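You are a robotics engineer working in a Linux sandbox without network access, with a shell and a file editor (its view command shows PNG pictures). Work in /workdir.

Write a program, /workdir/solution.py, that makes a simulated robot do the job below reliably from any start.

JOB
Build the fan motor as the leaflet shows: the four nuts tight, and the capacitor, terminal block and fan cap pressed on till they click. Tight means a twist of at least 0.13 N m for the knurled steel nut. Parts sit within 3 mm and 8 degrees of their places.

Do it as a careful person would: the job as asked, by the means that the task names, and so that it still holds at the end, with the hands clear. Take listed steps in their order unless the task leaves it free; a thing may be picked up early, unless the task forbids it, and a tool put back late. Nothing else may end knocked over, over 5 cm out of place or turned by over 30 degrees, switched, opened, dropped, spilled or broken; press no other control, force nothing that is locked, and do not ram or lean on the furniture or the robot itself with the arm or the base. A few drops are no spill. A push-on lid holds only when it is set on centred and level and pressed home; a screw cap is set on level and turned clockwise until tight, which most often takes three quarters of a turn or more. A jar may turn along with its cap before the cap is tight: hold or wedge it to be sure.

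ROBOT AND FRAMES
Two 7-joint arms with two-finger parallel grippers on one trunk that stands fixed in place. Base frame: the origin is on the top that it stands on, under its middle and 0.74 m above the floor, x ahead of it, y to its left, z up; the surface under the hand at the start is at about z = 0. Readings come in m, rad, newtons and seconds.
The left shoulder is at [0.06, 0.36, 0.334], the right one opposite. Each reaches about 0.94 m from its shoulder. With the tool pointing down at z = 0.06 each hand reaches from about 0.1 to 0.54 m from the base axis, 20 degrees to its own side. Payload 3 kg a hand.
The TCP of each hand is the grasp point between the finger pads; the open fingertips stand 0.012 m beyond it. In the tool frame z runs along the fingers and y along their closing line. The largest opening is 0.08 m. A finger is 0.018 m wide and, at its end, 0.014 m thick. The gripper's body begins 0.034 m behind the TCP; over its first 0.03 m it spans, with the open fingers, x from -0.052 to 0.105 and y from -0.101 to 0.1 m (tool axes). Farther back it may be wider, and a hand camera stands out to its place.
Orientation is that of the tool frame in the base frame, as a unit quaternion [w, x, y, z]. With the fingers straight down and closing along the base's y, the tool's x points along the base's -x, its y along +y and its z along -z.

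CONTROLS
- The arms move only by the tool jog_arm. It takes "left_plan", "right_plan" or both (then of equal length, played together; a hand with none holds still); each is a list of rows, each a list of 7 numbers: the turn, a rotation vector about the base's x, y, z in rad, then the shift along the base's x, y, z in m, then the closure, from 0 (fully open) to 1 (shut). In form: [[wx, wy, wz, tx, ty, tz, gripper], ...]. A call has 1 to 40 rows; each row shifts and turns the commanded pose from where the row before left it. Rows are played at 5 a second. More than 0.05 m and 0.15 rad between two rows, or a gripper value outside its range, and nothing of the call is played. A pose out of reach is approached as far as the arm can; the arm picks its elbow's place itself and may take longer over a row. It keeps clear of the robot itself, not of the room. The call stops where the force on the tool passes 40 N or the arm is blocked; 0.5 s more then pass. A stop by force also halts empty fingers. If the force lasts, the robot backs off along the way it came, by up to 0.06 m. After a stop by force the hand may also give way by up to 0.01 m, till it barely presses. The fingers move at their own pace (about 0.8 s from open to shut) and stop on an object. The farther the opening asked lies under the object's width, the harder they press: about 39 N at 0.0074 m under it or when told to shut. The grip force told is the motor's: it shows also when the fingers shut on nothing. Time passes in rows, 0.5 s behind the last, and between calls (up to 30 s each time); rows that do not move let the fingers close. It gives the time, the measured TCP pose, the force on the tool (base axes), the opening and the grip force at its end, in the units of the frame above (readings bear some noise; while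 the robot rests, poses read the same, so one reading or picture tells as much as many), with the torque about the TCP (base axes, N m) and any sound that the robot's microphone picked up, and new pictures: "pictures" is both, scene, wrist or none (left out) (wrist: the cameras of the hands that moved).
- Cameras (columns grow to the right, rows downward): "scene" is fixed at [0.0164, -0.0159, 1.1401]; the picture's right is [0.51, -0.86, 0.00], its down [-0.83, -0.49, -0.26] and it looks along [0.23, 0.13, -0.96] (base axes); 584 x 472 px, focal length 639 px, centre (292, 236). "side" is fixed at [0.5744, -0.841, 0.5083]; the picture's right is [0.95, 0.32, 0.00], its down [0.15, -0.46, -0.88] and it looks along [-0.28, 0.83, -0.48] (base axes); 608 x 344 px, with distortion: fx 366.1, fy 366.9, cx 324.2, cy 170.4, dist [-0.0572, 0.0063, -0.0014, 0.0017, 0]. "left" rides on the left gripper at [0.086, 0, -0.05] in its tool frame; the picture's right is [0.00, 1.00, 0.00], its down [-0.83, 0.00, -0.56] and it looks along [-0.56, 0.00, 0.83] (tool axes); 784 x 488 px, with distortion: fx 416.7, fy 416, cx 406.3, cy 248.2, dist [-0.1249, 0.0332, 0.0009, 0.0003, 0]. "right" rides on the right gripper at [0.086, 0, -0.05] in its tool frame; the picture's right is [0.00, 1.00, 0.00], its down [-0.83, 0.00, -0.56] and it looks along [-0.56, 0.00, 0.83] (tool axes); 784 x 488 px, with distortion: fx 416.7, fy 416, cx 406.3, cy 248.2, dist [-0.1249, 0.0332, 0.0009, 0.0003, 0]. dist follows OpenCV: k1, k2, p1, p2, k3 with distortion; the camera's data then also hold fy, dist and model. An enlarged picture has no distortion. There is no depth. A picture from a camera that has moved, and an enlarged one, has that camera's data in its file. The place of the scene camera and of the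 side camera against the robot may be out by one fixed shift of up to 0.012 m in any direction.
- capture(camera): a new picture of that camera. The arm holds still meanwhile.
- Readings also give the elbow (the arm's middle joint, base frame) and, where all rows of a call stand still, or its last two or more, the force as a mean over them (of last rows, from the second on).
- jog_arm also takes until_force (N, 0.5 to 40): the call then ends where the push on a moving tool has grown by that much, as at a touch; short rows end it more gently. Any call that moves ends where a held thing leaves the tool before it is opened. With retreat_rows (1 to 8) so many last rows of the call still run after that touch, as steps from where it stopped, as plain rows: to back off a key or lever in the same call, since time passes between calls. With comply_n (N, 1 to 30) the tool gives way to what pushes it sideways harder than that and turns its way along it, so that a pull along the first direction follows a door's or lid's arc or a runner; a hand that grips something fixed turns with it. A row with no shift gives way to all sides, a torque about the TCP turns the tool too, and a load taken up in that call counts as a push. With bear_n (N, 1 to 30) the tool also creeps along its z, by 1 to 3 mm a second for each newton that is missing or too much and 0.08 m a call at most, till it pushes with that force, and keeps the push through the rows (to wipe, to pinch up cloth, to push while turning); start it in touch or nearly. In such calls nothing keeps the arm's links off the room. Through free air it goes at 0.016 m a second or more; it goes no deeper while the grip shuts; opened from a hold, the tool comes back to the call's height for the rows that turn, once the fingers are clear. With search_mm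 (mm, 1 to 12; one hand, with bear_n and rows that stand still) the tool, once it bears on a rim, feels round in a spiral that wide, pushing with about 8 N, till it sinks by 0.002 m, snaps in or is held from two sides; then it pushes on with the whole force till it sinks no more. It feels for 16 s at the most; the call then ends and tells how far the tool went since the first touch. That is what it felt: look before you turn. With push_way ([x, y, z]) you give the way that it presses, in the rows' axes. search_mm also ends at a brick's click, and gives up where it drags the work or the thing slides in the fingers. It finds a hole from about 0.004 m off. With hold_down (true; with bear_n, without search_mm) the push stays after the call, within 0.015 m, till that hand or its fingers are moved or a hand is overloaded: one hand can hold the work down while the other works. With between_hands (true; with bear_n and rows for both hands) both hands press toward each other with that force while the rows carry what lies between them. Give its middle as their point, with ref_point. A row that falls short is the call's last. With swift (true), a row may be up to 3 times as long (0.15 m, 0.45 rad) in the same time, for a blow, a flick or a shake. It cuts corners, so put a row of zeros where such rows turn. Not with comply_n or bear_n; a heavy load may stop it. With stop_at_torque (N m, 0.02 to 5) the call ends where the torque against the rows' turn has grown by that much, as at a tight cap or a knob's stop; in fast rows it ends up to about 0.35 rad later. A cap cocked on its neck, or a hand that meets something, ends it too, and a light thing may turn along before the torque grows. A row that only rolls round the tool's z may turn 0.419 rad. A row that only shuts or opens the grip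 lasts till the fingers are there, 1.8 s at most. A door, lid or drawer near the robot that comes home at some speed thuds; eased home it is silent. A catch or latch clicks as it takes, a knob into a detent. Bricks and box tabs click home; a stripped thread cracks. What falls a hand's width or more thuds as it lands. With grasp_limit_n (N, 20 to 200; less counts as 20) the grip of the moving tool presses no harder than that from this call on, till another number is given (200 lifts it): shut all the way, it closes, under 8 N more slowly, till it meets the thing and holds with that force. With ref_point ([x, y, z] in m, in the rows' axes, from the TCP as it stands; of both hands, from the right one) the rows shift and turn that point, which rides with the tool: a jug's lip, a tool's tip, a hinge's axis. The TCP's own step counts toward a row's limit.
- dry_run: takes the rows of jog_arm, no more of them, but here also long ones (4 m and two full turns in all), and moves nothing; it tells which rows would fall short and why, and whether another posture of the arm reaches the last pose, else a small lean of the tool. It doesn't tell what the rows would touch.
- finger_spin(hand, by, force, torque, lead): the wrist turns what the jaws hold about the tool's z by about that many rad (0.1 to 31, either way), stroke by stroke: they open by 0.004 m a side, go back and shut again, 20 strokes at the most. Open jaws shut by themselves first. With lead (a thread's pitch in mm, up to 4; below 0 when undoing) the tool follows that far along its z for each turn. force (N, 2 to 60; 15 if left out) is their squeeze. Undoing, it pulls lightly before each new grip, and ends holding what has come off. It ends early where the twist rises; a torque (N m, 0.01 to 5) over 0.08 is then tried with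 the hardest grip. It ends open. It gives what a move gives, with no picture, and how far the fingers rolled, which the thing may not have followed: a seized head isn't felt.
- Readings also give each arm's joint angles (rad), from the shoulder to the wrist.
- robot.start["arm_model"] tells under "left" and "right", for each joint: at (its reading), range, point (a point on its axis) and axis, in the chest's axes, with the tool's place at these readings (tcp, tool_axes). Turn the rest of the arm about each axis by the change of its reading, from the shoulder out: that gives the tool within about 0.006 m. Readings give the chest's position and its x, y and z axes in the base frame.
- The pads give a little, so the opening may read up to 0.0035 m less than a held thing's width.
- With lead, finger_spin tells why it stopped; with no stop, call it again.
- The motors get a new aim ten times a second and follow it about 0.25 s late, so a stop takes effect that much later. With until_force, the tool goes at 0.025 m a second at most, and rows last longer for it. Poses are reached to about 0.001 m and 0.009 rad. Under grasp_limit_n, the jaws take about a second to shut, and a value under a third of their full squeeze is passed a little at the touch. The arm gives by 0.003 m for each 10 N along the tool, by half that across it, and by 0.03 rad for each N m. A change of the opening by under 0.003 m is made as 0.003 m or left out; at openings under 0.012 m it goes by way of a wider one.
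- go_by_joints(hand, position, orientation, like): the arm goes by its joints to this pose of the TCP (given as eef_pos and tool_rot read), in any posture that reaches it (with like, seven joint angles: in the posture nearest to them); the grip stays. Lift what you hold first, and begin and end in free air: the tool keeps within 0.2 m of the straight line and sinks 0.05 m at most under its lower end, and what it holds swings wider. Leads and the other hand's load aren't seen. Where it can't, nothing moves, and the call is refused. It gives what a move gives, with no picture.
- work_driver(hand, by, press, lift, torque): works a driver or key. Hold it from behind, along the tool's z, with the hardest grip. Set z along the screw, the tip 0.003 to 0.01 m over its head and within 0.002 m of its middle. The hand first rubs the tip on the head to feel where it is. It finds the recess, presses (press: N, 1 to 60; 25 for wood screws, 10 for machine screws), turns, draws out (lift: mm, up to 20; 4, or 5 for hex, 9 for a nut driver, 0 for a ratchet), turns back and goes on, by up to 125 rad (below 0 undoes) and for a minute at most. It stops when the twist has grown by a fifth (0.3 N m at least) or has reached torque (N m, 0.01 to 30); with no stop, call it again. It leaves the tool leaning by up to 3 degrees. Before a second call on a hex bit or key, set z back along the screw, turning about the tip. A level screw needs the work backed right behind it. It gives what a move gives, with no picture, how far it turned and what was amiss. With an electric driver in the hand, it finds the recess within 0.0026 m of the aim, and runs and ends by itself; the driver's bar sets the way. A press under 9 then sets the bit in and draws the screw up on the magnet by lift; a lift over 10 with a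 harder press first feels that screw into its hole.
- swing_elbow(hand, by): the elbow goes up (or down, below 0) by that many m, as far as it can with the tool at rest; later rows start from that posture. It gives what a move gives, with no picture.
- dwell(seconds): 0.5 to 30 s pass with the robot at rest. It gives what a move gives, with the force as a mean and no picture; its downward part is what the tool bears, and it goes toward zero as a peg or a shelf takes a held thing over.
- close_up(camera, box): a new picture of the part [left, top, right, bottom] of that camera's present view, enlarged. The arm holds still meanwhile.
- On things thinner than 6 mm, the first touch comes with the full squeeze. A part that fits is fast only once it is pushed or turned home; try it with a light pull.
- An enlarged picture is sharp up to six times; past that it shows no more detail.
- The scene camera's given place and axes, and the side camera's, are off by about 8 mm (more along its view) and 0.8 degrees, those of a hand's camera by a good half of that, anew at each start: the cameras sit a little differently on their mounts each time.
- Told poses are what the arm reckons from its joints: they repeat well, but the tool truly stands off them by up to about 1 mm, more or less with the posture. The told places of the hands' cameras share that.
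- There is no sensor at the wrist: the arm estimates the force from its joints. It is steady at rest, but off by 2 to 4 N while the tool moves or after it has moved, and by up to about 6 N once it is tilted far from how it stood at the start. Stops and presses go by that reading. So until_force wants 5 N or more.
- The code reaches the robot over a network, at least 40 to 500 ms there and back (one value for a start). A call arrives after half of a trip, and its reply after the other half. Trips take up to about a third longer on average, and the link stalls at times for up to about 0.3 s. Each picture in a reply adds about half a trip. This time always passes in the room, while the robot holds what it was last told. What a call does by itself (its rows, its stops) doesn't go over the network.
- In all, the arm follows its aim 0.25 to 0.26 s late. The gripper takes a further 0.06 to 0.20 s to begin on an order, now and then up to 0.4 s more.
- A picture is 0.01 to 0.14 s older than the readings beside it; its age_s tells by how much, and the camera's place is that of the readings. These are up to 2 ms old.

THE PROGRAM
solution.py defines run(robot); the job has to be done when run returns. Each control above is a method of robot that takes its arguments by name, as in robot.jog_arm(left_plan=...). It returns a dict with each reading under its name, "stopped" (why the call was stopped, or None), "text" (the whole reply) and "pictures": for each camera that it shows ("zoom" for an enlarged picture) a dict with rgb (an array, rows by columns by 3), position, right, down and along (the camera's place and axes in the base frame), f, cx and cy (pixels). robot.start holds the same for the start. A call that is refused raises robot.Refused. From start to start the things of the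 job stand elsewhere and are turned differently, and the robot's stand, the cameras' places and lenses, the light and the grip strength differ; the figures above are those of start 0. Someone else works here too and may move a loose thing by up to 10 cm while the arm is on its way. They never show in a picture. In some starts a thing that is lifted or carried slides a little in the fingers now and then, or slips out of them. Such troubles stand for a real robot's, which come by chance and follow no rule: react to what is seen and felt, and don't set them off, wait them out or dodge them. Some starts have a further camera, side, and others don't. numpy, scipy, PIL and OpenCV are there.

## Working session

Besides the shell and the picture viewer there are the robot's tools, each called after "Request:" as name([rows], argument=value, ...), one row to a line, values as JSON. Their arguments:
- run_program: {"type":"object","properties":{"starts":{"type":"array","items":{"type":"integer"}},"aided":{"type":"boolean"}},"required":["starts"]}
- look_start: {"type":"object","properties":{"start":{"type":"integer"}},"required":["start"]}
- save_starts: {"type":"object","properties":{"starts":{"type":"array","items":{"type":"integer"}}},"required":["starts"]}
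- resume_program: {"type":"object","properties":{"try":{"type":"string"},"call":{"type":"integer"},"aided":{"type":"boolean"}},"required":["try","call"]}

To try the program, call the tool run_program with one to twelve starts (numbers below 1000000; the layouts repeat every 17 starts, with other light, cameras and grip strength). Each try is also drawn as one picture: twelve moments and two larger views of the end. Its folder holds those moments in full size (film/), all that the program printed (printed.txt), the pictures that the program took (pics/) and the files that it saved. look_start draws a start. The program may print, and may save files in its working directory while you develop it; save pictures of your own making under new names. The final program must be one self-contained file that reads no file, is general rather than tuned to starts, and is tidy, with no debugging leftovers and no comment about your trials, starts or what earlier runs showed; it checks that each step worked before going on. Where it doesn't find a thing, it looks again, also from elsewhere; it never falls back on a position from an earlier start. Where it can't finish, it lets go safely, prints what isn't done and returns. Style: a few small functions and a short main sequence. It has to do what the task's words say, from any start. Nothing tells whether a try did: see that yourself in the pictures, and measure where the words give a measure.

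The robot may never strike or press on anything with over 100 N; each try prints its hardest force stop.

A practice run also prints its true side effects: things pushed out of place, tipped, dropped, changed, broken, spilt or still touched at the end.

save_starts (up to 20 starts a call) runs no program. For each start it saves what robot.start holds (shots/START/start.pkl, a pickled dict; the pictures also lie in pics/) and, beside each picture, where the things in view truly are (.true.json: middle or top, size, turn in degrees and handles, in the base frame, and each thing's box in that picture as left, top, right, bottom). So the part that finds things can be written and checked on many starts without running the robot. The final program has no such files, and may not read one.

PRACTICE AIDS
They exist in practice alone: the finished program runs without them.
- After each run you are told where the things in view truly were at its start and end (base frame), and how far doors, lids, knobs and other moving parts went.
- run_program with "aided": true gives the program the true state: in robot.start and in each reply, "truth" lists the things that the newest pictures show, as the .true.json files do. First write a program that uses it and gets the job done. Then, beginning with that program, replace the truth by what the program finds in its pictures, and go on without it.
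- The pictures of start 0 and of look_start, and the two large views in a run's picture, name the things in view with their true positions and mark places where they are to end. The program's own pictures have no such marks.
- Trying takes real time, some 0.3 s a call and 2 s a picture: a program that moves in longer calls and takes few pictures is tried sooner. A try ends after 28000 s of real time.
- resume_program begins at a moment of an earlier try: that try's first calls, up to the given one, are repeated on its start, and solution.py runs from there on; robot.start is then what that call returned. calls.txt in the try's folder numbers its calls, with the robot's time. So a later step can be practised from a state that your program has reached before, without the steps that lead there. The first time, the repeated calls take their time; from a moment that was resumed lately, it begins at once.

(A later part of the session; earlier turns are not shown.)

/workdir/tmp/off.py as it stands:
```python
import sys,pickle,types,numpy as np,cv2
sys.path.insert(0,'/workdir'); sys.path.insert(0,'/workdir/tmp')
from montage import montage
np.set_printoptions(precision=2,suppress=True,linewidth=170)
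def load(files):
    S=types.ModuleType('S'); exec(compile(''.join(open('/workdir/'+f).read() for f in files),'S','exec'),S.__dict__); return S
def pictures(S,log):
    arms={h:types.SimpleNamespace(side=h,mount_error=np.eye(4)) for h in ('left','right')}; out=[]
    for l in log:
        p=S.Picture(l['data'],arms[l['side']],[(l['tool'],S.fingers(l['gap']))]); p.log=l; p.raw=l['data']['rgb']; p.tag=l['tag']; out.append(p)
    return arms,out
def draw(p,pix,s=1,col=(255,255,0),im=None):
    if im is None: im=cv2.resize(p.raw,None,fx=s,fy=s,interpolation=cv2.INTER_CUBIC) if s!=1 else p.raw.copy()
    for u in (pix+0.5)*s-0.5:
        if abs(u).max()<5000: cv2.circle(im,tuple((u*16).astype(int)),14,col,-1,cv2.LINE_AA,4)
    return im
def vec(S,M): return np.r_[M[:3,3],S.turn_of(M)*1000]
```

View /workdir/tmp/v.jpg

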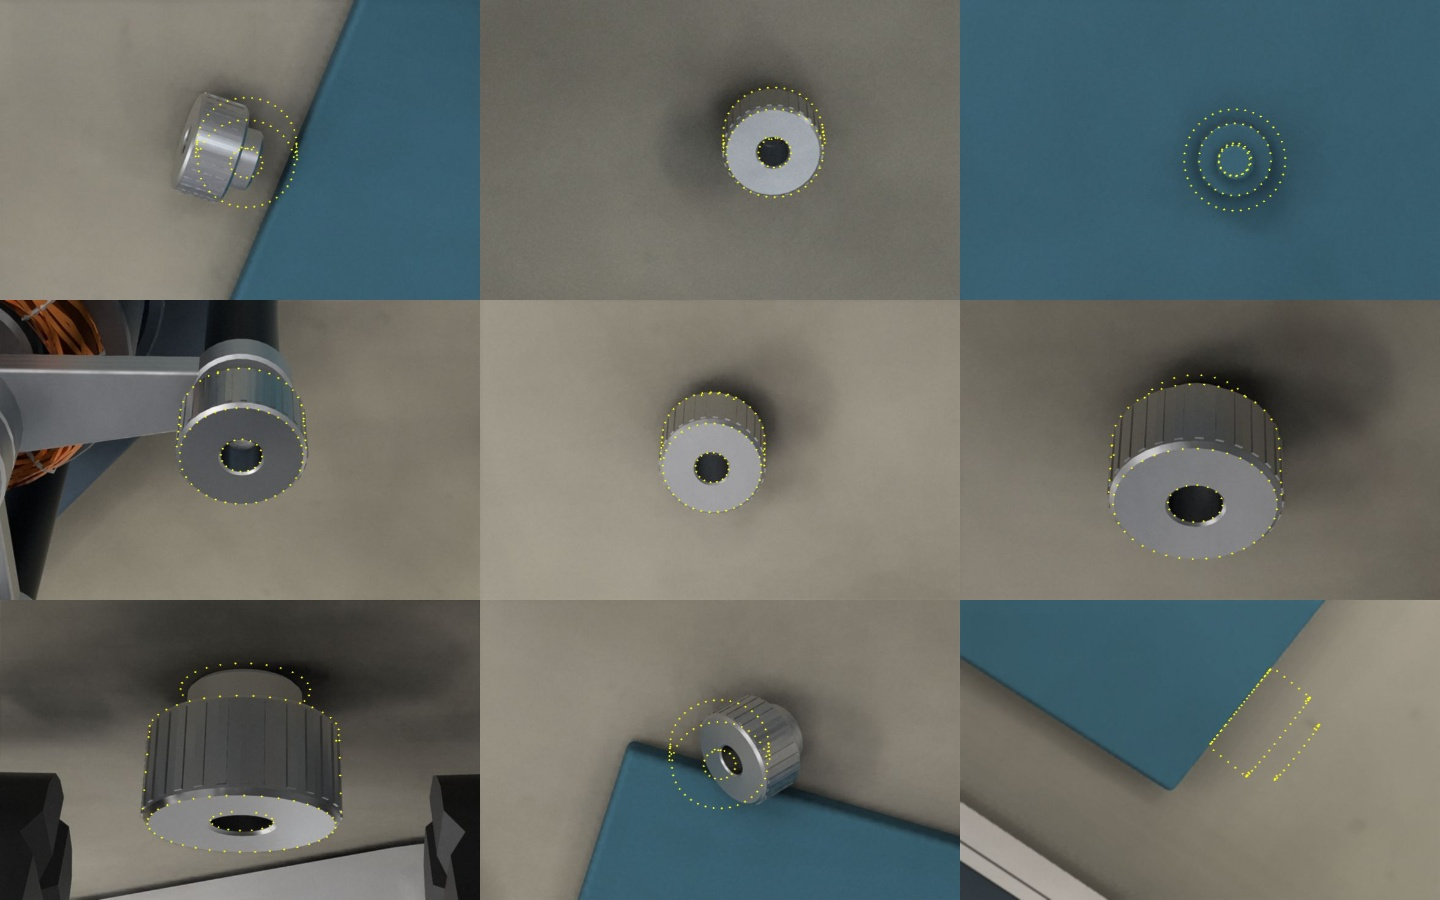

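```bash
cd /workdir; f=runs/029_start46/log.txt; awk -F'[][ ]' '$2>=596 && $2<=690' $f | grep -v "     at" | cut -c1-200 | head -70
```

```text
[596 1420s cpu205 w3459]   set down [187.12 -40.    23.42] [ 0. -0.  1.]
[598 1426s cpu207 w3466] PICK left capacitor [187.12 -40.    23.42] top [187.12 -40.   210.  ] tool [  187.12   -40.      44.92 -1480.94 -2770.64    -0.  ] slant [0. 0. 0.] [ 1.23 -0.19  0.03  2.64  0
[599 1426s cpu207 w3468]   see recognise capacitor fit 0 like 0.84 clear 1.0 [ 187.99  -40.31    0.01   -0.68   -3.68 2092.78] ERR[-0.1  0.6 -0.5]t0 [1.65, 1.34, 1.34, 1.71]
[601 1428s cpu207 w3471]   see refine capacitor fit 0.85 like 0.85 clear 1.0 [ 188.04  -40.75   -0.77   -2.01   -2.57 2092.78] d [ 0.03 -0.41 -0.79] ERR[-0.   0.2 -1.3]t0
[603 1432s cpu208 w3477]   see refine capacitor fit 0.68 like 0.8 clear 1.0 [ 188.19  -41.05   -1.74    2.91   -5.08 2092.76] d [ 0.21 -0.39 -0.96] ERR[ 0.2 -0.2 -2.2]t0
[604 1434s cpu208 w3479]   gripped capacitor 23.8 want 24.94 N 35.2 [-0.3 -1.1  3.3]
[606 1438s cpu208 w3486] INSTALL left capacitor (62, 24, 12)
[607 1440s cpu208 w3490]    > go_by_joints  heard: thud
[607 1440s cpu208 w3490]    > go_by_joints  stopped (left hand): the held thing left the tool; the commanded pose is now the measured one
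[607 1440s cpu208 w3490] TROUBLE a part slipped out of the fingers in install reach travel _cmd command
[610 1444s cpu208 w3494] FIND capacitor [324.12   1.   188.16]
[612 1446s cpu209 w3499]   cand capacitor
[612 1446s cpu210 w3499]   cand capacitor
[614 1449s cpu213 w3507]   cand capacitor 0.63@[ 302. -179.   23.]
[616 1458s cpu214 w3516] PICK left capacitor [ 301.85 -178.6    22.94] top [304.54 -99.93 210.  ] tool [ 302.31 -165.12   27.47 1966.56 1900.4  -520.78] slant [0. 0. 0.] [-0.48  0.31  1.49  2.59  0.02
[617 1458s cpu214 w3517]   see recognise capacitor fit 0 like 0.83 clear 1.0 [  301.08  -205.08    18.82 -1181.03  1216.34  1192.67] ERR[-0.2  2.4  0. ]t90 [1.66, 1.67, 1.01, 1.12]
[619 1460s cpu214 w3521]   see refine capacitor fit 0.83 like 0.83 clear 1.0 [  300.89  -207.58    16.81 -1190.37  1227.16  1185.51] d [-0.17 -2.5  -2.35] ERR[-0.4 -0.1 -2.3]t90
[621 1465s cpu214 w3528]   see refine capacitor fit 0.54 like 0.71 clear 1.0 [  300.9   -207.59    16.8  -1190.38  1227.08  1185.57] d [ 0.01 -0.01 -0.01] ERR[-0.4 -0.1 -2.3]t90
[622 1467s cpu214 w3530]   gripped capacitor 23.8 want 25.0 N 34.8 [-4.2 -1.2  1. ]
[624 1471s cpu214 w3538] SET left
[629 1479s cpu215 w3553]   see check_load capacitor fit 0.53 like 0.68 clear 0.98 [ 189.58  -42.97   49.29  -18.54  -11.94 2098.97] d [ 0.54 -0.87 -0.55] ERR[ 1.1 -1.   2.8]t2
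[629 1479s cpu215 w3553]   held capacitor gap 23.8 [   30.76    -0.     -22.46 -1573.56    -1.63  2717.02] change [ 0.    0.34  0.   -0.    0.   -0.  ]
[631 1483s cpu215 w3560]    > jog_arm {'until_force': 6} stopped in row 11 (left hand): 
[634 1488s cpu215 w3566]   set down [187.75 -41.29  29.06] [0. 0. 1.]
[636 1496s cpu217 w3577] PICK left capacitor [187.75 -41.29  29.06] top [187.75 -41.29 210.  ] tool [  187.75   -41.29    50.56  2902.45 -1202.24    -0.  ] slant [0. 0. 0.] [ 1.25 -0.18  0.01  2.63  0
[637 1496s cpu217 w3579]   see recognise capacitor fit 0 like 0.73 clear 1.0 [ 187.92  -41.22    0.82    5.89    1.52 1892.12] ERR[ 0.  -0.3  0.3]t0 [1.6, 1.2, 0.99, 1.61]
[639 1498s cpu217 w3583]   see refine capacitor fit 0.88 like 0.68 clear 1.0 [ 187.71  -40.68   -1.17    3.16    3.67 1892.13] d [-0.23  0.62 -1.99] ERR[-0.2  0.3 -1.7]t0
[641 1502s cpu217 w3589]   see refine capacitor fit 0.82 like 0.76 clear 1.0 [ 187.8   -40.61   -1.28    0.91    4.5  1892.11] d [ 0.06  0.11 -0.11] ERR[-0.1  0.5 -1.8]t0
[642 1504s cpu217 w3591]   gripped capacitor 23.8 want 24.73 N 34.8 [-0.9 -3.4  2.6]
[644 1508s cpu218 w3597] INSTALL left capacitor (62, 24, 12)
[646 1511s cpu218 w3605]   see check_load capacitor fit 0.88 like 0.74 clear 0.99 [ 367.71   24.86  162.47    3.26    4.84 1838.57] d [0.45 0.16 0.05] ERR[-0.2  0.9 -2. ]t0
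[646 1511s cpu218 w3605]   held capacitor gap 23.8 [  -0.16    0.    -47.56   -1.      4.27 -462.04] change [ 0.   -0.35  0.    0.   -0.   -0.  ]
[647 1511s cpu220 w3609]   see check_base base fit 0.86 like 0.52 clear 0.48 [  343.18    86.86    -1.58    -0.35     1.07 -1574.06] d [ 0.98 -0.14 -1.58] ERR[ 0.2  0.8 -1.6]t0
[649 1515s cpu220 w3618]   see check_load capacitor fit 0.88 like 0.74 clear 0.99 [ 367.87   25.41   31.09   -1.83    5.04 1831.45] d [ 0.21 -0.11  0.06] ERR[-0.1  0.5 -1.4]t0
[649 1515s cpu220 w3618]   held capacitor gap 23.8 [  -0.16   -0.35  -47.56   -1.      4.27 -462.04] change [ 0.    0.01  0.    0.   -0.   -0.  ]
[650 1515s cpu221 w3622]   see check_base base fit 0.7 like 0.3 clear 0.35 [  343.73    86.82    -1.      -0.65     0.79 -1578.  ] d [ 0.59 -0.04 -1.  ] ERR[ 0.8  0.8 -1. ]t0
[651 1519s cpu221 w3633]    > jog_arm {'until_force': 7} stopped in row 8 (left hand): 
[653 1524s cpu221 w3654]    > jog_arm {'bear_n': 10, 'search_mm': 3} the left tool went since the first touch: [-0.0002, 0.0005, -0.0059]
[653 1524s cpu221 w3654]    > jog_arm {'bear_n': 10, 'search_mm': 3} stopped in row 2 (left hand): it sank and bears again, or is held from two sides; the commanded pose is now the measured one
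[653 1524s cpu221 w3654]   lowered [-0.81  0.4   3.97] [-0.6 -1.2  2.7] [ 0.82  0.3   0.    2.54 -0.04  0.3  -3.13] ''
[655 1527s cpu221 w3667]    > jog_arm {'bear_n': 17} heard: snap
[656 1529s cpu221 w3673]   let go 27.7 [-2.5 -1.9  2.3] 'snap'
[658 1532s cpu221 w3677] STEP 15 fan
[662 1545s cpu224 w3696] PICK right fan [ 366.03 -326.95    9.68] top [ 365.24 -336.33  210.  ] tool [  365.95  -327.95    24.65  -307.67 -3123.8   -105.16] slant [0. 0. 0.] [-0.55 -0.7   0.71  2.94  
[663 1545s cpu224 w3697]   see recognise fan fit 0 like 0.84 clear 1.0 [ 366.55 -326.56    2.56   81.02   -2.74   54.04] ERR[0.5 1.8 0.5]t5 [1.79, 1.79]
[665 1547s cpu225 w3701]   see refine fan fit 0.93 like 0.82 clear 1.0 [ 366.72 -326.64    1.9    82.47   -2.01   50.83] d [ 0.17 -0.1  -0.66] ERR[ 0.7  1.7 -0.1]t5
[667 1551s cpu225 w3707]   see refine fan fit 0.83 like 0.68 clear 0.97 [ 366.75 -326.7     1.76   82.26   -2.33   49.8 ] d [ 0.03 -0.06 -0.15] ERR[ 0.8  1.6 -0.3]t5
[668 1553s cpu225 w3709]   gripped fan 20.5 want 21.95 N 35.1 [ 0.8 -1.7  1.9]
[670 1558s cpu225 w3717] INSTALL right fan (-35, 0, 94)
[675 1564s cpu225 w3734]   see check_load fan fit 0.75 like 0.57 clear 0.76 [ 343.76  121.89  186.96    2.97   -0.36 2188.56] d [-0.03 -0.09  0.  ] ERR[-2.2  0.9 -1. ]t0
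[675 1564s cpu225 w3734]   held fan gap 20.5 [  0.39   0.   -23.64  -0.07  -0.61 242.65] change [ 0.    0.06 -0.   -0.    0.    0.  ]
[676 1564s cpu227 w3737]   see check_base base fit 0.79 like 0.19 clear 0.36 [  342.45    86.9     -0.62     1.99     2.24 -1573.  ] d [-1.28 -0.03 -0.62] ERR[-0.5  0.8 -0.6]t0
[678 1568s cpu227 w3745]   see check_load fan fit 0.77 like 0.48 clear 0.76 [ 342.68  121.25  126.06    3.6    -0.35 2198.1 ] d [ 0.04 -0.04 -0.02] ERR[-2.3  0.2 -0.9]t0
[678 1568s cpu227 w3745]   held fan gap 20.5 [  0.39   0.06 -23.64  -0.07  -0.61 242.65] change [ 0.   -0.02 -0.   -0.    0.    0.  ]
[679 1568s cpu228 w3748]   see check_base base fit 0.61 like 0.17 clear 0.35 [  342.48    86.95    -0.69     1.45     1.87 -1572.62] d [ 0.04 -0.04 -0.69] ERR[-0.5  0.9 -0.7]t0
[680 1574s cpu228 w3766]   lowered [-0.05  0.44 -0.42] [ 1.8 -2.6  1.9] [ 1.04  0.37 -0.    2.19 -0.01  0.58 -0.91] ''
[681 1576s cpu228 w3773]   let go 24.5 [ 2.2 -2.8  1.6] ''
[683 1578s cpu228 w3781]   proud fan 0.33 fit 0.92 like 0.67 clear 0.98 [-0.49  0.33  0.26 -4.28  2.03  1.29] ERR[-2.4  0.7 -0.6]t0
[684 1579s cpu228 w3783] STEP 16 cap
[685 1583s cpu230 w3788] PICK right cap [324.76 -25.81  19.  ] top [324.14 -23.99 210.  ] tool [  324.71   -25.66    30.    2216.8  -2216.8     20.66] slant [0. 0. 0.] [ 0.94 -0.16 -0.04  2.61 -0.03  
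[686 1583s cpu230 w3790]   see recognise cap fit 0 like 0.47 clear 1.0 [319.33 -29.53   7.7   -8.26 -16.58 200.06] ERR[-48.8 -53.5 -22.3]t1 [0.84, 0.81, 0.82, 0.84]
[688 1585s cpu230 w3794]   see refine cap fit 0.29 like 0.49 clear 1.0 [319.52 -31.41   5.9  -26.39 -20.51 199.93] d [ 0.15 -1.75 -1.8 ] ERR[-48.6 -55.2 -24.1]t1
[690 1590s cpu230 w3800]   see refine cap fit 0.14 like 0.17 clear 1.0 [319.57 -31.66   5.88  -6.75 -22.17 200.03] d [ 0.2  -2.14 -1.82] ERR[-48.6 -55.6 -24.1]t1
[690 1590s cpu230 w3800] TROUBLE the cap is not where it was in advance take_part pick refine
```

```bash
cd /workdir; f=runs/029_start46/log.txt; grep -E "cand cap|cap fit" $f | head -4 | cut -c1-200; awk -F'[][ ]' '$2>690' $f | grep -E "TROUBLE|cand|recognise|grip|PICK|INSTALL|lowered" | cut -c1-170 | head -30; python3 -c "
import cv2,numpy as np,glob
fs=sorted(glob.glob('runs/029_start46/o*_cap.jpg'))
print(fs[:14]); fs=fs[:12]
ims=[cv2.resize(cv2.imread(f),(400,250)) for f in fs]
cv2.imwrite('tmp/v.jpg',np.vstack([np.hstack(ims[i:i+4]) for i in (0,4,8)]))
"
```

```text
[55 112s cpu35 w316]   cand cap 0.66@[325. -26.  19.]
[55 112s cpu56 w418]   cand capacitor 0.67@[231. 135.  12.] 0.47@[238. 134.  24.]
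[612 1446s cpu209 w3499]   cand capacitor
[612 1446s cpu210 w3499]   cand capacitor
[695 1602s cpu232 w3816] PICK right cap [319.21 -29.49  14.7 ] top [319.21 -29.49 210.  ] tool [  319.21   -29.49    25.7  -2221.44  2221.44    -0.  ] slant [0. 0. 0.] [ 
[696 1602s cpu233 w3818]   see recognise cap fit 0 like 0.51 clear 1.0 [319.23 -29.35   5.51   4.     9.34 200.09] ERR[-48.7 -53.4 -24.5]t1 [0.93, 0.83, 0.87, 0.91]
[701 1611s cpu233 w3831] TROUBLE the fingers missed the cap in take_part pick close_on
[707 1626s cpu235 w3851] PICK right cap [319.3  -29.37  12.51] top [319.3  -29.37 210.  ] tool [  319.3    -29.37    23.51  2221.44 -2221.44    -0.  ] slant [0. 0. 0.] [ 
[708 1626s cpu235 w3853]   see recognise cap fit 0 like 0.48 clear 1.0 [324.86 -30.77   3.58  10.98  -8.49   0.14] ERR[-43.2 -54.8 -26.4]t1 [0.88, 0.91, 0.87, 0.92]
[713 1634s cpu235 w3865]   gripped cap 14.8 want 16.0 N 34.8 [ 0.9 -0.5  1.9]
[715 1639s cpu236 w3874] INSTALL right cap (-35, 0, 109.5)
[725 1670s cpu239 w3996] TROUBLE the cap does not go in in advance install lower
[727 1674s cpu240 w4003] INSTALL right cap (-35, 0, 109.5)
[737 1702s cpu243 w4081]   lowered [7.5  5.6  2.53] [ 0.9 -0.6  1.7] [1.02 0.35 0.   2.18 0.12 0.59 1.72] ''
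[742 1710s cpu244 w4135] TROUBLE the cap did not click in build advance install press
[745 1715s cpu244 w4152] INSTALL right cap (-35, 0, 109.5)
[754 1736s cpu248 w4223]   lowered [2.22 9.2  2.81] [-0.7 -1.   3.9] [ 0.44  0.44  0.59  2.14 -0.26  0.67  1.46] ''
[759 1744s cpu248 w4275] TROUBLE the cap did not click in build advance install press
[774 1775s cpu252 w4326] PICK left cap [191.71 -44.53   7.82] top [191.71 -44.53 210.  ] tool [ 191.71  -44.53   18.82 1480.94 2770.64   -0.  ] slant [0. 0. 0.] [ 1.23 -0
[775 1775s cpu252 w4328]   see recognise cap fit 0 like 0.48 clear 1.0 [  195.06   -44.51     2.3    220.14  -440.59 -1026.56] ERR[-176.1  -68.3  -28.5]t1 [0.76, 0.84, 0.
[775 1775s cpu252 w4328] TROUBLE the cap needs another approach in advance take_part pick aim
[780 1790s cpu259 w4349] PICK left cap [191.89 -44.32   8.54] top [143.22 -44.26 210.  ] tool [  180.59   -42.76    16.83 -3062.45   291.75  -419.92] slant [0. 0. 0.] [ 1
[781 1790s cpu259 w4351]   see recognise cap fit 0 like 0.46 clear 1.0 [  194.1    -42.26     0.75   301.29   -55.4  -1118.41] ERR[-175.3  -67.7  -29.5]t1 [0.48, 0.81, np
[781 1790s cpu260 w4351] TROUBLE the cap needs another approach in advance take_part pick aim
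[785 1798s cpu261 w4359] PICK left cap [192.74 -43.74   7.46] top [163.84 -75.06 210.  ] tool [  190.6    -46.05    17.99 -2893.78  -575.61  -348.91] slant [0. 0. 0.] [ 1
[786 1798s cpu261 w4360]   see recognise cap fit 0 like 0.46 clear 1.0 [  192.23   -43.66     1.24   301.35   -60.8  -1021.94] ERR[-177.1  -69.2  -29.1]t1 [0.84, 0.8, 0.8
[791 1806s cpu261 w4371]   gripped cap 14.8 want 15.94 N 35.0 [-1.4 -0.7  4.2]
[793 1810s cpu262 w4377] INSTALL left cap (-35, 0, 109.5)
[802 1841s cpu266 w4493] TROUBLE the cap does not go in in advance install lower
[804 1844s cpu266 w4501] INSTALL left cap (-35, 0, 109.5)
[813 1876s cpu270 w4621]   lowered [6.96 6.47 2.75] [-1.6 -2.2  2.5] [ 0.24 -0.1   0.46  2.83  0.26  0.38 -1.  ] ''
[818 1884s cpu270 w4662] TROUBLE the cap did not click in build advance install press
[821 1889s cpu270 w4674] INSTALL left cap (-35, 0, 109.5)
[830 1913s cpu274 w4753]   lowered [ 5.12 -7.84  2.67] [-1.4 -3.6  2.2] [ 0.62 -0.07  0.1   2.8  -0.07  0.41  1.68] ''
['runs/029_start46/o686_cap.jpg', 'runs/029_start46/o688_cap.jpg', 'runs/029_start46/o690_cap.jpg', 'runs/029_start46/o696_cap.jpg', 'runs/029_start46/o698_cap.jpg', 'runs/029_start46/o700_cap.jpg', 'runs/029_start46/o708_cap.jpg', 'runs/029_start46/o710_cap.jpg', 'runs/029_start46/o712_cap.jpg', 'runs/029_start46/o718_cap.jpg', 'runs/029_start46/o721_cap.jpg', 'runs/029_start46/o730_cap.jpg', 'runs/029_start46/o733_cap.jpg', 'runs/029_start46/o747_cap.jpg']
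```

View /workdir/tmp/v.jpg

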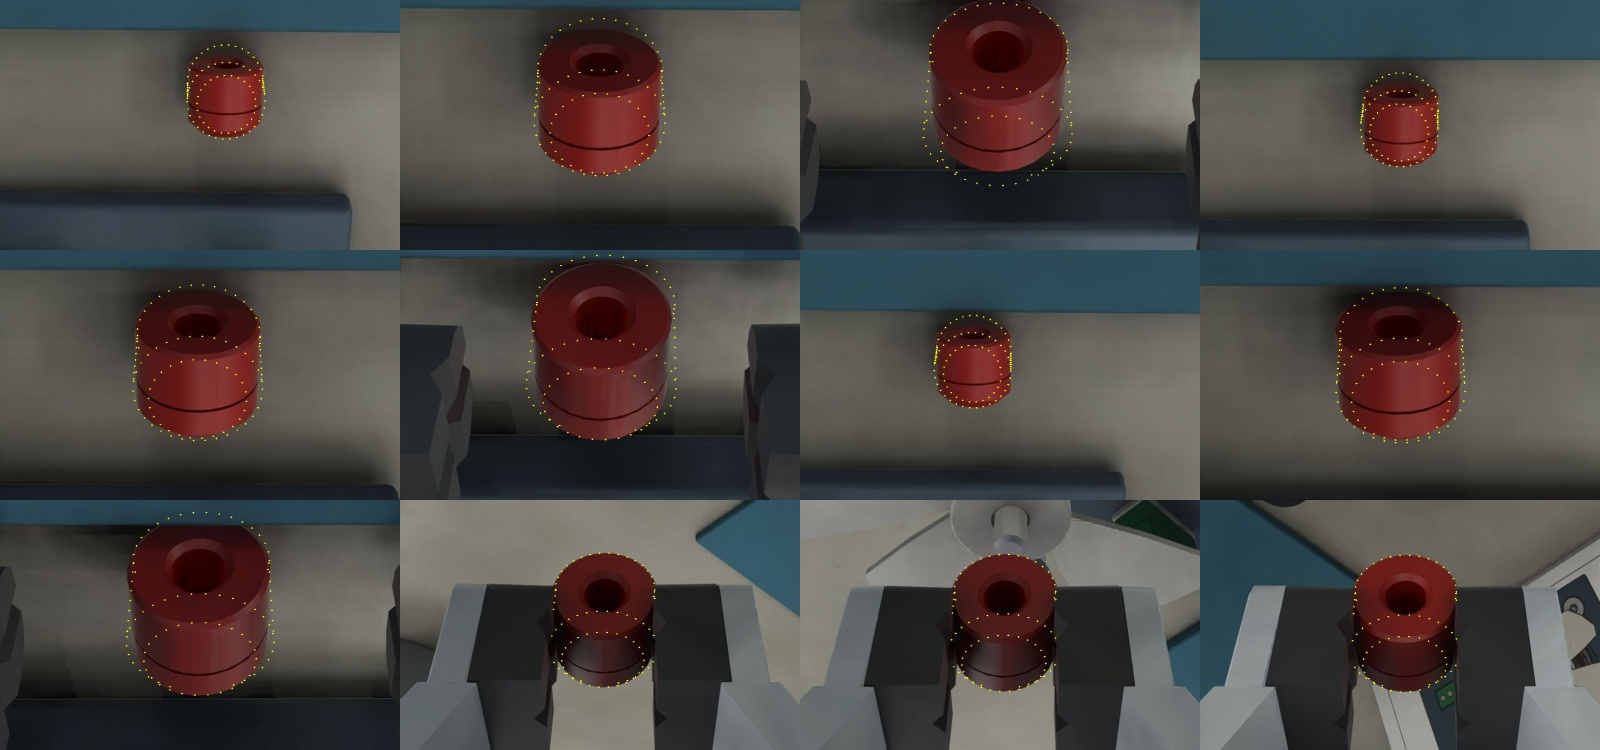

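```bash
cd /workdir; f=runs/029_start41/log.txt; n=$(grep -n "STEP 16" $f | head -1 | cut -d: -f1); sed -n "$n,\$p" $f | grep -v "     at" | cut -c1-290 | head -36
```

```text
[625 1331s cpu202 w3332] STEP 16 cap
[631 1349s cpu208 w3356] PICK left cap [ 173.84 -376.41    8.9 ] top [ 254.68 -344.02  210.  ] tool [ 173.33 -376.73   22.89 2843.08  568.82 -887.66] slant [0. 0. 0.] [ 0.35  1.35  1.4   1.37 -0.75  1.19 -1.2 ]
[632 1349s cpu208 w3358]   see recognise cap fit 0 like 0.86 clear 1.0 [ 173.73 -376.14   -1.32   -0.96    0.76  100.02] ERR[-209.3 -214.1  -31.3]t2 [1.78, 1.24, 1.48, 1.17]
[633 1351s cpu208 w3360]    > jog_arm  left hand out of reach, approached as far as the arm can: row 5 (row 5: the arm would meet the robot's body; short by 0.011 m and 0.0 rad)
[634 1352s cpu208 w3362]    > jog_arm  left hand out of reach, approached as far as the arm can: row 1 (row 1: the arm would meet the robot's body; short by 0.009 m and 0.0 rad)
[634 1352s cpu208 w3362] TROUBLE the left hand fell short in advance take_part pick move
[638 1364s cpu214 w3381] PICK left cap [ 173.74 -376.13    5.68] top [ 263.27 -391.51  210.  ] tool [ 173.15 -376.37   19.67 2839.15  564.45 -879.67] slant [0. 0. 0.] [ 0.56  1.38  1.35  1.05 -0.72  1.28 -1.29]
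[639 1364s cpu215 w3383]   see recognise cap fit 0 like 0.85 clear 1.0 [ 173.47 -375.92   -1.4    -3.41    1.05    0.02] ERR[-209.5 -213.9  -31.4]t2 [1.72, 1.21, 1.42, 1.12]
[640 1366s cpu215 w3385]    > jog_arm  left hand out of reach, approached as far as the arm can: row 5 (row 5: the arm would meet the robot's body; short by 0.012 m and 0.0 rad)
[641 1367s cpu215 w3386]    > jog_arm  left hand out of reach, approached as far as the arm can: row 1 (row 1: the arm would meet the robot's body; short by 0.006 m and 0.0 rad)
[641 1367s cpu215 w3386] TROUBLE the left hand fell short in advance take_part pick move
[645 1380s cpu221 w3401] PICK left cap [ 173.48 -375.9     5.6 ] top [ 255.59 -341.46  210.  ] tool [ 172.89 -376.1    19.58 2836.9   563.04 -880.25] slant [0. 0. 0.] [ 0.34  1.35  1.4   1.4  -0.76  1.18 -1.2 ]
[646 1380s cpu221 w3403]   see recognise cap fit 0 like 0.85 clear 1.0 [ 173.45 -376.08   -1.36   -3.56    2.5   -99.98] ERR[-209.5 -214.1  -31.4]t2 [1.77, 1.2, 1.47, 1.15]
[647 1382s cpu221 w3405]    > jog_arm  left hand out of reach, approached as far as the arm can: row 5 (row 5: the arm would meet the robot's body; short by 0.01 m and 0.0 rad)
[648 1383s cpu221 w3405]    > jog_arm  left hand out of reach, approached as far as the arm can: row 1 (row 1: the arm would meet the robot's body; short by 0.009 m and 0.0 rad)
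[648 1383s cpu221 w3405] TROUBLE the left hand fell short in advance take_part pick move
[652 1395s cpu227 w3422] PICK left cap [ 173.46 -376.06    5.64] top [ 263.45 -391.02  210.  ] tool [ 172.9  -376.26   19.62 2836.43  563.22 -882.63] slant [0. 0. 0.] [ 0.56  1.38  1.36  1.05 -0.72  1.27 -1.28]
[653 1395s cpu227 w3424]   see recognise cap fit 0 like 0.86 clear 1.0 [ 173.56 -376.14   -1.34   -3.56    2.66    0.03] ERR[-209.4 -214.1  -31.3]t2 [1.77, 1.22, 1.44, 1.13]
[654 1397s cpu227 w3426]    > jog_arm  left hand out of reach, approached as far as the arm can: row 5 (row 5: the arm would meet the robot's body; short by 0.013 m and 0.0 rad)
[655 1398s cpu227 w3427]    > jog_arm  left hand out of reach, approached as far as the arm can: row 1 (row 1: the arm would meet the robot's body; short by 0.006 m and 0.0 rad)
[655 1398s cpu227 w3427] TROUBLE the left hand fell short in advance take_part pick move
[659 1410s cpu234 w3445] PICK left cap [ 173.57 -376.12    5.66] top [ 255.96 -341.64  210.  ] tool [ 173.01 -376.32   19.65 2836.32  563.14 -882.61] slant [0. 0. 0.] [ 0.34  1.35  1.4   1.4  -0.76  1.17 -1.2 ]
[660 1410s cpu234 w3446]   see recognise cap fit 0 like 0.85 clear 1.0 [ 174.82 -375.06   -2.9     1.58   -3.93  -99.97] ERR[-208.2 -213.1  -32.9]t2 [1.73, 1.27, 1.5, 1.21]
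[661 1412s cpu234 w3449]    > jog_arm  left hand out of reach, approached as far as the arm can: row 5 (row 5: the arm would meet the robot's body; short by 0.009 m and 0.0 rad)
[662 1413s cpu234 w3450]    > jog_arm  left hand out of reach, approached as far as the arm can: row 1 (row 1: the arm would meet the robot's body; short by 0.009 m and 0.0 rad)
[662 1413s cpu234 w3450] TROUBLE the left hand fell short in advance take_part pick move
[666 1425s cpu240 w3468] PICK left cap [ 174.79 -375.07    4.1 ] top [ 256.74 -341.09  210.  ] tool [ 174.13 -375.34   18.09 2842.58  565.31 -872.65] slant [0. 0. 0.] [ 0.35  1.32  1.37  1.4  -0.72  1.16 -1.21]
[667 1425s cpu241 w3470]   see recognise cap fit 0 like 0.85 clear 1.0 [ 173.44 -376.48   -1.45   -5.39    1.2  -299.97] ERR[-209.5 -214.4  -31.4]t2 [1.75, 1.19, 1.49, 1.17]
[668 1427s cpu241 w3473]    > jog_arm  left hand out of reach, approached as far as the arm can: row 5 (row 5: the arm would meet the robot's body; short by 0.01 m and 0.0 rad)
[669 1428s cpu241 w3473]    > jog_arm  left hand out of reach, approached as far as the arm can: row 1 (row 1: the arm would meet the robot's body; short by 0.009 m and 0.0 rad)
[669 1428s cpu241 w3473] TROUBLE the left hand fell short in advance take_part pick move
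[673 1440s cpu247 w3490] PICK left cap [ 173.45 -376.44    5.55] top [ 195.42 -367.13  115.  ] tool [ 172.88 -376.62   19.54 2835.11  562.12 -881.67] slant [0. 0. 0.] [ 0.46  1.46  1.3   1.39 -0.85  1.01 -1.17]
[674 1440s cpu247 w3492]   see recognise cap fit 0 like 0.84 clear 1.0 [ 173.39 -376.14   -1.32   -3.67    1.35 -299.97] ERR[-209.6 -214.1  -31.3]t2 [1.75, 1.33, 1.41, 1.21]
[675 1441s cpu247 w3494]    > jog_arm  left hand out of reach, approached as far as the arm can: row 1 (row 1: the arm would meet the robot's body; short by 0.015 m and 0.0 rad)
[676 1443s cpu247 w3495]    > jog_arm  left hand out of reach, approached as far as the arm can: row 1 (row 1: the arm would meet the robot's body; short by 0.009 m and 0.0 rad)
[676 1443s cpu247 w3495] TROUBLE the left hand fell short in advance take_part pick move
```

```bash
cd /workdir; f=runs/029_start44/log.txt; grep -E "cand stator|CAL" $f | cut -c1-200; n=$(grep -n "STEP 0" $f | head -1 | cut -d: -f1); sed -n "$n,\$p" $f | cut -c1-220 | head -28
```

```text
[37 66s cpu15 w171] CAL right True [ -3.01  -0.8    3.08 -11.31  -3.13  -5.48] [  351.23    42.11     0.11     0.63     1.89 -1555.96]
[51 91s cpu16 w222] CAL left True [  0.37  -3.88  -3.28  -3.47  -2.97 -10.7 ] [  352.19    41.35    -0.25     0.58    -0.26 -1557.64]
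[51 91s cpu22 w263]   cand stator 0.41@[214. 399.  23.]
[55 106s cpu52 w413] STEP 0 bearing
[56 138s cpu55 w454] PICK left bearing [349.94 254.86  15.42] top [346.78 255.08 210.  ] tool [ 349.66  254.88   27.42  905.3  2984.37    8.17] slant [0. 0. 0.] [-0.5  -0.93  1.01  2.92  0.9   1.04 -0.88]
[57 138s cpu56 w458]   see recognise bearing fit 0 like 0.82 clear 1.0 [350.47 254.53  11.88  -1.03   1.71  99.97] ERR[ 0.5 -0.5 -1.6]t0 [1.69, 1.54]
[59 140s cpu56 w464]   see refine bearing fit 0.74 like 0.8 clear 1.0 [350.46 254.57  11.97  -6.56   4.3   99.96] d [-0.    0.06  0.09] ERR[ 0.5 -0.4 -1.5]t0
[61 144s cpu56 w472]   see refine bearing fit 0.85 like 0.87 clear 1.0 [350.2  254.82  12.49  -0.32   5.59  99.96] d [-0.25  0.23  0.53] ERR[ 0.2 -0.2 -1. ]t0
[62 145s cpu56 w474]   gripped bearing 20.5 want 21.7 N 40.7 [0.9 1.4 0.4]
[64 149s cpu57 w486] INSTALL left bearing (-35, 0, 17)
[67 154s cpu57 w498]   see check_load bearing fit 0.93 like 0.83 clear 1.0 [ 352.12   75.99  194.9    -3.68   -4.46 -771.63] d [0.41 0.06 0.41] ERR[ 0.1  0.  -0.6]t1
[67 154s cpu57 w498]   held bearing gap 20.5 [ -0.4   -0.   -15.08   0.28   0.79 689.66] change [ 0.    0.42  0.   -0.    0.    0.  ]
[68 154s cpu58 w502]   see check_base base fit 0.91 like 0.72 clear 0.95 [  351.77    41.74     0.02     0.36     1.48 -1557.88] d [-0.38  0.34  0.02] ERR[-0.2 -0.3  0. ]t0
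[70 156s cpu58 w511]   see check_load bearing fit 0.95 like 0.87 clear 1.0 [ 351.69   76.87   40.99   -1.03   -1.68 -771.69] d [ 0.01 -0.01  0.37] ERR[ 0.7 -0.1 -0.5]t0
[70 156s cpu58 w511]   held bearing gap 20.5 [ -0.4    0.42 -15.08   0.28   0.79 689.66] change [ 0.    0.02  0.   -0.    0.    0.  ]
[71 156s cpu58 w514]   see check_base base fit 0.58 like 0.57 clear 0.65 [  351.89    41.72    -0.02     0.04     0.92 -1559.61] d [ 0.14 -0.05 -0.02] ERR[-0.1 -0.3 -0. ]t0
[72 160s cpu58 w521]   lowered [ 0.07 -0.06 -0.68] [1.4 1.4 0.2] [ 0.53  0.31  0.18  2.66 -0.3   0.19 -0.47] ''
[73 160s cpu58 w524]   let go 24.4 [-0.4  1.7  2.5] ''
[75 162s cpu58 w530]   proud bearing 2.04 fit 0.54 like 0.79 clear 0.94 [  0.09  -0.07   1.45   2.3  -39.6    0.05] ERR[ 0.5 -0.3 -2.5]t11
[76 164s cpu58 w532] STEP 1 stator
[76 164s cpu66 w545] TROUBLE the stator is out of reach in run build advance take_part
[79 174s cpu73 w569] TROUBLE the stator is out of reach in run build advance take_part
[82 183s cpu80 w592] TROUBLE the stator is out of reach in run build advance take_part
[85 193s cpu88 w616] TROUBLE the stator is out of reach in run build advance take_part
[88 203s cpu95 w642] TROUBLE the stator is out of reach in run build advance take_part
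[91 213s cpu104 w677] TROUBLE the stator is out of reach in run build advance take_part
[94 224s cpu111 w701] TROUBLE the stator is out of reach in run build advance take_part
[97 234s cpu118 w726] TROUBLE the stator is out of reach in run build advance take_part
[100 244s cpu126 w748] TROUBLE the stator is out of reach in run build advance take_part
[103 254s cpu134 w777] TROUBLE the stator is out of reach in run build advance take_part
[106 265s cpu142 w803] TROUBLE the stator is out of reach in run build advance take_part
```

```bash
cd /workdir; cat tmp/g.py; cat tmp/g8.py; grep -h "would meet the robot's body" runs/02[5-9]_start*/log.txt | wc -l; grep -c "would meet" runs/029_start*/log.txt; head -c 600 runs/029_start41/calls.txt; grep -E "^63[1-4] " runs/029_start41/calls.txt | cut -c1-300
```

```text
import sys,os; sys.path.insert(0,'/workdir/tmp')
from off import *
from fake import Fake
from collections import Counter
S=load(['src/'+f for f in sorted(os.listdir('src'))])
def make(st):
    r=Fake(S,st); F=pickle.load(open(f'tmp/found{st}.pkl','rb')); cell=S.Cell(r); cell.room=F['room']
    cell.parts=[S.Part(n,f) for n,f in F['parts']]; cell.flat=np.array(F['flat']); cell.unseen=np.zeros((0,3))
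    for p in cell.parts:
        if p.frame[2,2]>.99: p.stand(S.UP)
    for a in cell.arms: cell.at_work=None; a.rest()
    return r,cell
def why(arm,path,tree):
    first=S.postures(arm.side,path[0],0.02); first=first[S.limit_margin(first)>0.09]
    if not len(first): return 'noIK'
    first=first[np.argsort(arm.strain(first))[:48:2]]; c=arm.clearance(first,tree,True)
    if not (c>10).any(): return 'topclear'
    j=first[c>10]
    for tool in [path[0]]+[t for a,b in zip(path,path[1:]) for t in S.between(a,b,40,.3)]:
        j,ok=S.follow(arm.side,j,tool); lim=S.limit_margin(j)>.03; cl=arm.clearance(j,tree,False)>8
        if not (ok&lim).any(): return 'follow'
        if not (ok&lim&cl).any(): return 'lowclear'
        j=j[ok&lim&cl]
    return 'ok'
if __name__=='__main__':
  for st in map(int,sys.argv[1:]):
    r,cell=make(st); tree=S.cKDTree(cell.obstacles())
    for p in cell.parts:
        if p.name in('base','stand'): continue
        ch={a.side:S.pick_choices(a,p,False) for a in cell.arms}
        pl={a.side:a.plans(ch[a.side],tree)[:1] for a in cell.arms}
        best=min([x[0][0] for x in pl.values() if x],default=99)
        if best>6: print(st,p.name,p.middle.round(),'%.1f'%best,*[(a.side,len(ch[a.side]),dict(Counter(why(a,c[1],tree) for c in ch[a.side]))) for a in cell.arms],flush=True)
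from g import *
st,name=int(sys.argv[1]),sys.argv[2]
r,cell=make(st); 
for a in cell.arms:
  p=min(cell.named(name),key=lambda p:S.norm((p.middle-[60,360*np.sign(p.middle[1]),0])[:2])); cloud=cell.obstacles(p); tree=S.cKDTree(cloud); near=cloud[S.norm(cloud-p.middle,axis=1)<260]; out=[]
  for lean in (-.8,-.7,-.6,-.52,-.45,-.35,.35,.5,.65,.8,.95,1.1):
    for k,f in enumerate(S.yaws(48)):
        t=S.leaning(p.frame@S.shift(z=p.kind.grip)@f@S.DOWN,lean); J=S.postures(a.side,t,.02); J=J[S.limit_margin(J)>.03]
        room=S.hand_room(t,S.opening_for(p,t),near)
        if not len(J) or room<=0: continue
        P=S.ball_places(a.side,J); G=np.c_[S.arm_gaps(P,a.other.parked)-8,S.own_gaps(P),S.column_gaps(P),(tree.query(P[:,5:21])[0]-S.RADII[5:21]).min(1)]; i=G.min(1).argmax()
        out.append((G[i].min(),lean,t[:3,2],G[i].round(),round(room,1),J[i]))
  print(a.side)
  for o in sorted(out,key=lambda o:-o[0])[:9]: print(*o[1:])
70
runs/029_start34/log.txt:0
runs/029_start35/log.txt:0
runs/029_start37/log.txt:0
runs/029_start38/log.txt:22
runs/029_start41/log.txt:34
runs/029_start43/log.txt:0
runs/029_start44/log.txt:0
runs/029_start46/log.txt:0
runs/029_start47/log.txt:0
runs/029_start48/log.txt:0
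runs/029_start49/log.txt:0
runs/029_start50/log.txt:0
1 4.1 s jog_arm
2 6.0 s go_by_joints
3 8.0 s go_by_joints
4 9.8 s go_by_joints
5 9.9 s close_up
6 11.6 s go_by_joints
7 13.8 s go_by_joints
8 13.9 s close_up
9 16.2 s go_by_joints
10 16.3 s close_up
11 18.5 s go_by_joints
12 18.6 s close_up
13 20.8 s go_by_joints
14 23.6 s go_by_joints
15 25.4 s go_by_joints
16 27.2 s go_by_joints
17 27.3 s close_up
18 29.4 s go_by_joints
19 31.1 s go_by_joints
20 31.1 s close_up
21 33.3 s go_by_joints
22 33.4 s close_up
23 36.1 s go_by_joints
24 37.9 s go_by_joints
25 38.0 s close_up
26 50.8 s go_by_joints
27 50.9 s close_up
28 52.5 s go_by_joints
29 52.6 s c631 1349.2 s go_by_joints
632 1349.2 s close_up
633 1351.1 s jog_arm
634 1351.9 s jog_arm
```

```bash
cd /workdir; f=runs/029_start38/log.txt; grep -E "PICK|TROUBLE|would|blocked|MEND|STEP" $f | awk -F'[][ ]' '$2>=590 && $2<=690' | cut -c1-250 | head -24; echo; f=runs/029_start47/log.txt; awk -F'[][ ]' '$2>=345 && $2<=372' $f | grep -v " see " | cut -c1-220 | head -24
```

```text
[599 1494s cpu291 w3807]    > jog_arm  right hand out of reach, approached as far as the arm can: row 1 (row 1: the arm would meet the robot's body; short by 0.008 m and 0.0 rad)
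[600 1495s cpu291 w3809]    > jog_arm  right hand out of reach, approached as far as the arm can: row 1 (row 1: the arm would meet the robot's body; short by 0.025 m and 0.017 rad)
[600 1495s cpu291 w3809] TROUBLE the right hand fell short in travel travel travel travel move
[605 1501s cpu294 w3823]    > jog_arm  right hand out of reach, approached as far as the arm can: row 1 (row 1: the arm would meet the robot's body; short by 0.026 m and 0.017 rad)
[606 1502s cpu294 w3825]    > jog_arm  right hand out of reach, approached as far as the arm can: row 1 (row 1: the arm would meet the robot's body; short by 0.026 m and 0.017 rad)
[606 1502s cpu294 w3825] TROUBLE the right hand fell short in reach travel travel travel move
[611 1507s cpu296 w3839]    > jog_arm  right hand out of reach, approached as far as the arm can: row 1 (row 1: the arm would meet the robot's body; short by 0.023 m and 0.017 rad)
[612 1508s cpu296 w3841]    > jog_arm  right hand out of reach, approached as far as the arm can: row 1 (row 1: the arm would meet the robot's body; short by 0.023 m and 0.017 rad)
[612 1508s cpu296 w3841] TROUBLE the right hand fell short in reach travel travel travel move
[617 1513s cpu299 w3854]    > jog_arm  right hand out of reach, approached as far as the arm can: row 1 (row 1: the arm would meet the robot's body; short by 0.028 m and 0.035 rad)
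[618 1514s cpu299 w3855]    > jog_arm  right hand out of reach, approached as far as the arm can: row 1 (row 1: the arm would meet the robot's body; short by 0.028 m and 0.035 rad)
[618 1514s cpu299 w3855] TROUBLE the right hand fell short in reach travel travel travel move
[623 1520s cpu302 w3869]    > jog_arm  right hand out of reach, approached as far as the arm can: row 1 (row 1: the arm would meet the robot's body; short by 0.012 m and 0.07 rad)
[624 1521s cpu302 w3871]    > jog_arm  right hand out of reach, approached as far as the arm can: row 1 (row 1: the arm would meet the robot's body; short by 0.012 m and 0.07 rad)
[624 1521s cpu302 w3871] TROUBLE the right hand fell short in reach travel travel travel move
[629 1527s cpu305 w3886]    > jog_arm  right hand out of reach, approached as far as the arm can: row 1 (row 1: the arm would meet the robot's body; short by 0.022 m and 0.07 rad)
[630 1528s cpu305 w3888]    > jog_arm  right hand out of reach, approached as far as the arm can: row 1 (row 1: the arm would meet the robot's body; short by 0.022 m and 0.07 rad)
[630 1528s cpu305 w3888] TROUBLE the right hand fell short in reach travel travel travel move
[635 1534s cpu308 w3902]    > jog_arm  right hand out of reach, approached as far as the arm can: row 1 (row 1: the arm would meet the robot's body; short by 0.022 m and 0.035 rad)
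[636 1534s cpu308 w3904]    > jog_arm  right hand out of reach, approached as far as the arm can: row 1 (row 1: the arm would meet the robot's body; short by 0.022 m and 0.035 rad)
[636 1534s cpu308 w3904] TROUBLE the right hand fell short in reach travel travel travel move
[644 1543s cpu311 w3923]    > jog_arm  right hand out of reach, approached as far as the arm can: row 1 (row 1: the arm would meet the robot's body; short by 0.024 m and 0.035 rad)
[645 1544s cpu311 w3925]    > jog_arm  right hand out of reach, approached as far as the arm can: row 1 (row 1: the arm would meet the robot's body; short by 0.026 m and 0.035 rad)
[645 1544s cpu311 w3925] TROUBLE the right hand fell short in travel travel travel travel move

[346 772s cpu147 w1997]      stroke 1.87 [397.6  11.7  93.6] [ 0.4 -1.3  0.7] gap 25.2 [ 0.35  0.3   0.41  2.44 -0.29  0.46 -2.77]
[347 780s cpu147 w2011]      stroke 4.4 [396.9  11.9  92.6] [-0.1 -0.8  0.7] gap 24.8 [ 0.33  0.3   0.43  2.44 -0.3   0.45 -2.76]
[348 787s cpu147 w2025]      stroke 4.4 [397.4  12.   93.1] [-0.6 -1.3  1.4] gap 25.2 [ 0.34  0.3   0.43  2.44 -0.29  0.46 -2.77]
[349 794s cpu147 w2040]      stroke 4.4 [397.4  11.5  92.5] [-1.6 -0.6  0.4] gap 24.8 [ 0.36  0.3   0.41  2.44 -0.28  0.45 -2.77]
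[350 801s cpu147 w2058]      stroke 4.4 [397.7  12.   91.1] [-0.4 -0.3  0.8] gap 24.8 [ 0.36  0.3   0.4   2.44 -0.29  0.45 -2.77]
[351 808s cpu147 w2078]      stroke 4.4 [397.5  12.1  90.9] [-0.4 -0.3  0.2] gap 25.2 [ 0.34  0.31  0.42  2.43 -0.3   0.45 -2.76]
[352 815s cpu147 w2098]      stroke 4.4 [397.5  11.6  90.1] [ 0.8 -1.2  1.1] gap 24.8 [ 0.35  0.31  0.41  2.43 -0.29  0.45 -2.77]
[353 823s cpu147 w2119]      stroke 4.4 [397.2  11.7  89.5] [ 0.4 -1.1  0.4] gap 25.2 [ 0.37  0.31  0.39  2.44 -0.29  0.44 -2.76]
[355 862s cpu147 w2234]    > finger_spin {'by': 10, 'force': 35, 'torque': 0.17} fingers rolled: 3.927
[355 862s cpu147 w2234]    > finger_spin {'by': 10, 'force': 35, 'torque': 0.17} strokes: 7
[355 862s cpu147 w2234]    > finger_spin {'by': 10, 'force': 35, 'torque': 0.17} stopped: the arm has no room for the strokes
[355 862s cpu147 w2234]      at [399.3  14.3  91.6] [-1.3 -2.3  0.9] [0.0, -0.22, -0.15] gap 17.1
[355 862s cpu147 w2234] TROUBLE the arm has no room for the strokes in advance install screw tighten
[358 866s cpu147 w2243]    > jog_arm  left hand out of reach, approached as far as the arm can: row 1 (row 1: joint 7 at its end (1 is at the shoulder); short by 0.005 m and 0.122 rad)
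[359 867s cpu147 w2244]    > jog_arm  left hand out of reach, approached as far as the arm can: row 1 (row 1: joint 7 at its end (1 is at the shoulder); short by 0.005 m and 0.122 rad)
[359 867s cpu147 w2244] TROUBLE the left hand fell short in run build withdraw move
[361 869s cpu147 w2247]    > jog_arm  left hand out of reach, approached as far as the arm can: row 1 (row 1: joint 7 at its end (1 is at the shoulder); short by 0.005 m and 0.122 rad)
[362 870s cpu147 w2248]    > jog_arm  left hand out of reach, approached as far as the arm can: row 1 (row 1: joint 7 at its end (1 is at the shoulder); short by 0.005 m and 0.122 rad)
[362 870s cpu147 w2248] TROUBLE the left hand fell short in run build withdraw move
[364 872s cpu147 w2251]    > jog_arm  left hand out of reach, approached as far as the arm can: row 1 (row 1: joint 7 at its end (1 is at the shoulder); short by 0.005 m and 0.122 rad)
[365 873s cpu147 w2253]    > jog_arm  left hand out of reach, approached as far as the arm can: row 1 (row 1: joint 7 at its end (1 is at the shoulder); short by 0.005 m and 0.122 rad)
[365 873s cpu147 w2253] TROUBLE the left hand fell short in run build withdraw move
[367 876s cpu147 w2255]    > jog_arm  left hand out of reach, approached as far as the arm can: row 1 (row 1: joint 7 at its end (1 is at the shoulder); short by 0.005 m and 0.122 rad)
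[368 876s cpu147 w2257]    > jog_arm  left hand out of reach, approached as far as the arm can: row 1 (row 1: joint 7 at its end (1 is at the shoulder); short by 0.005 m and 0.122 rad)
```

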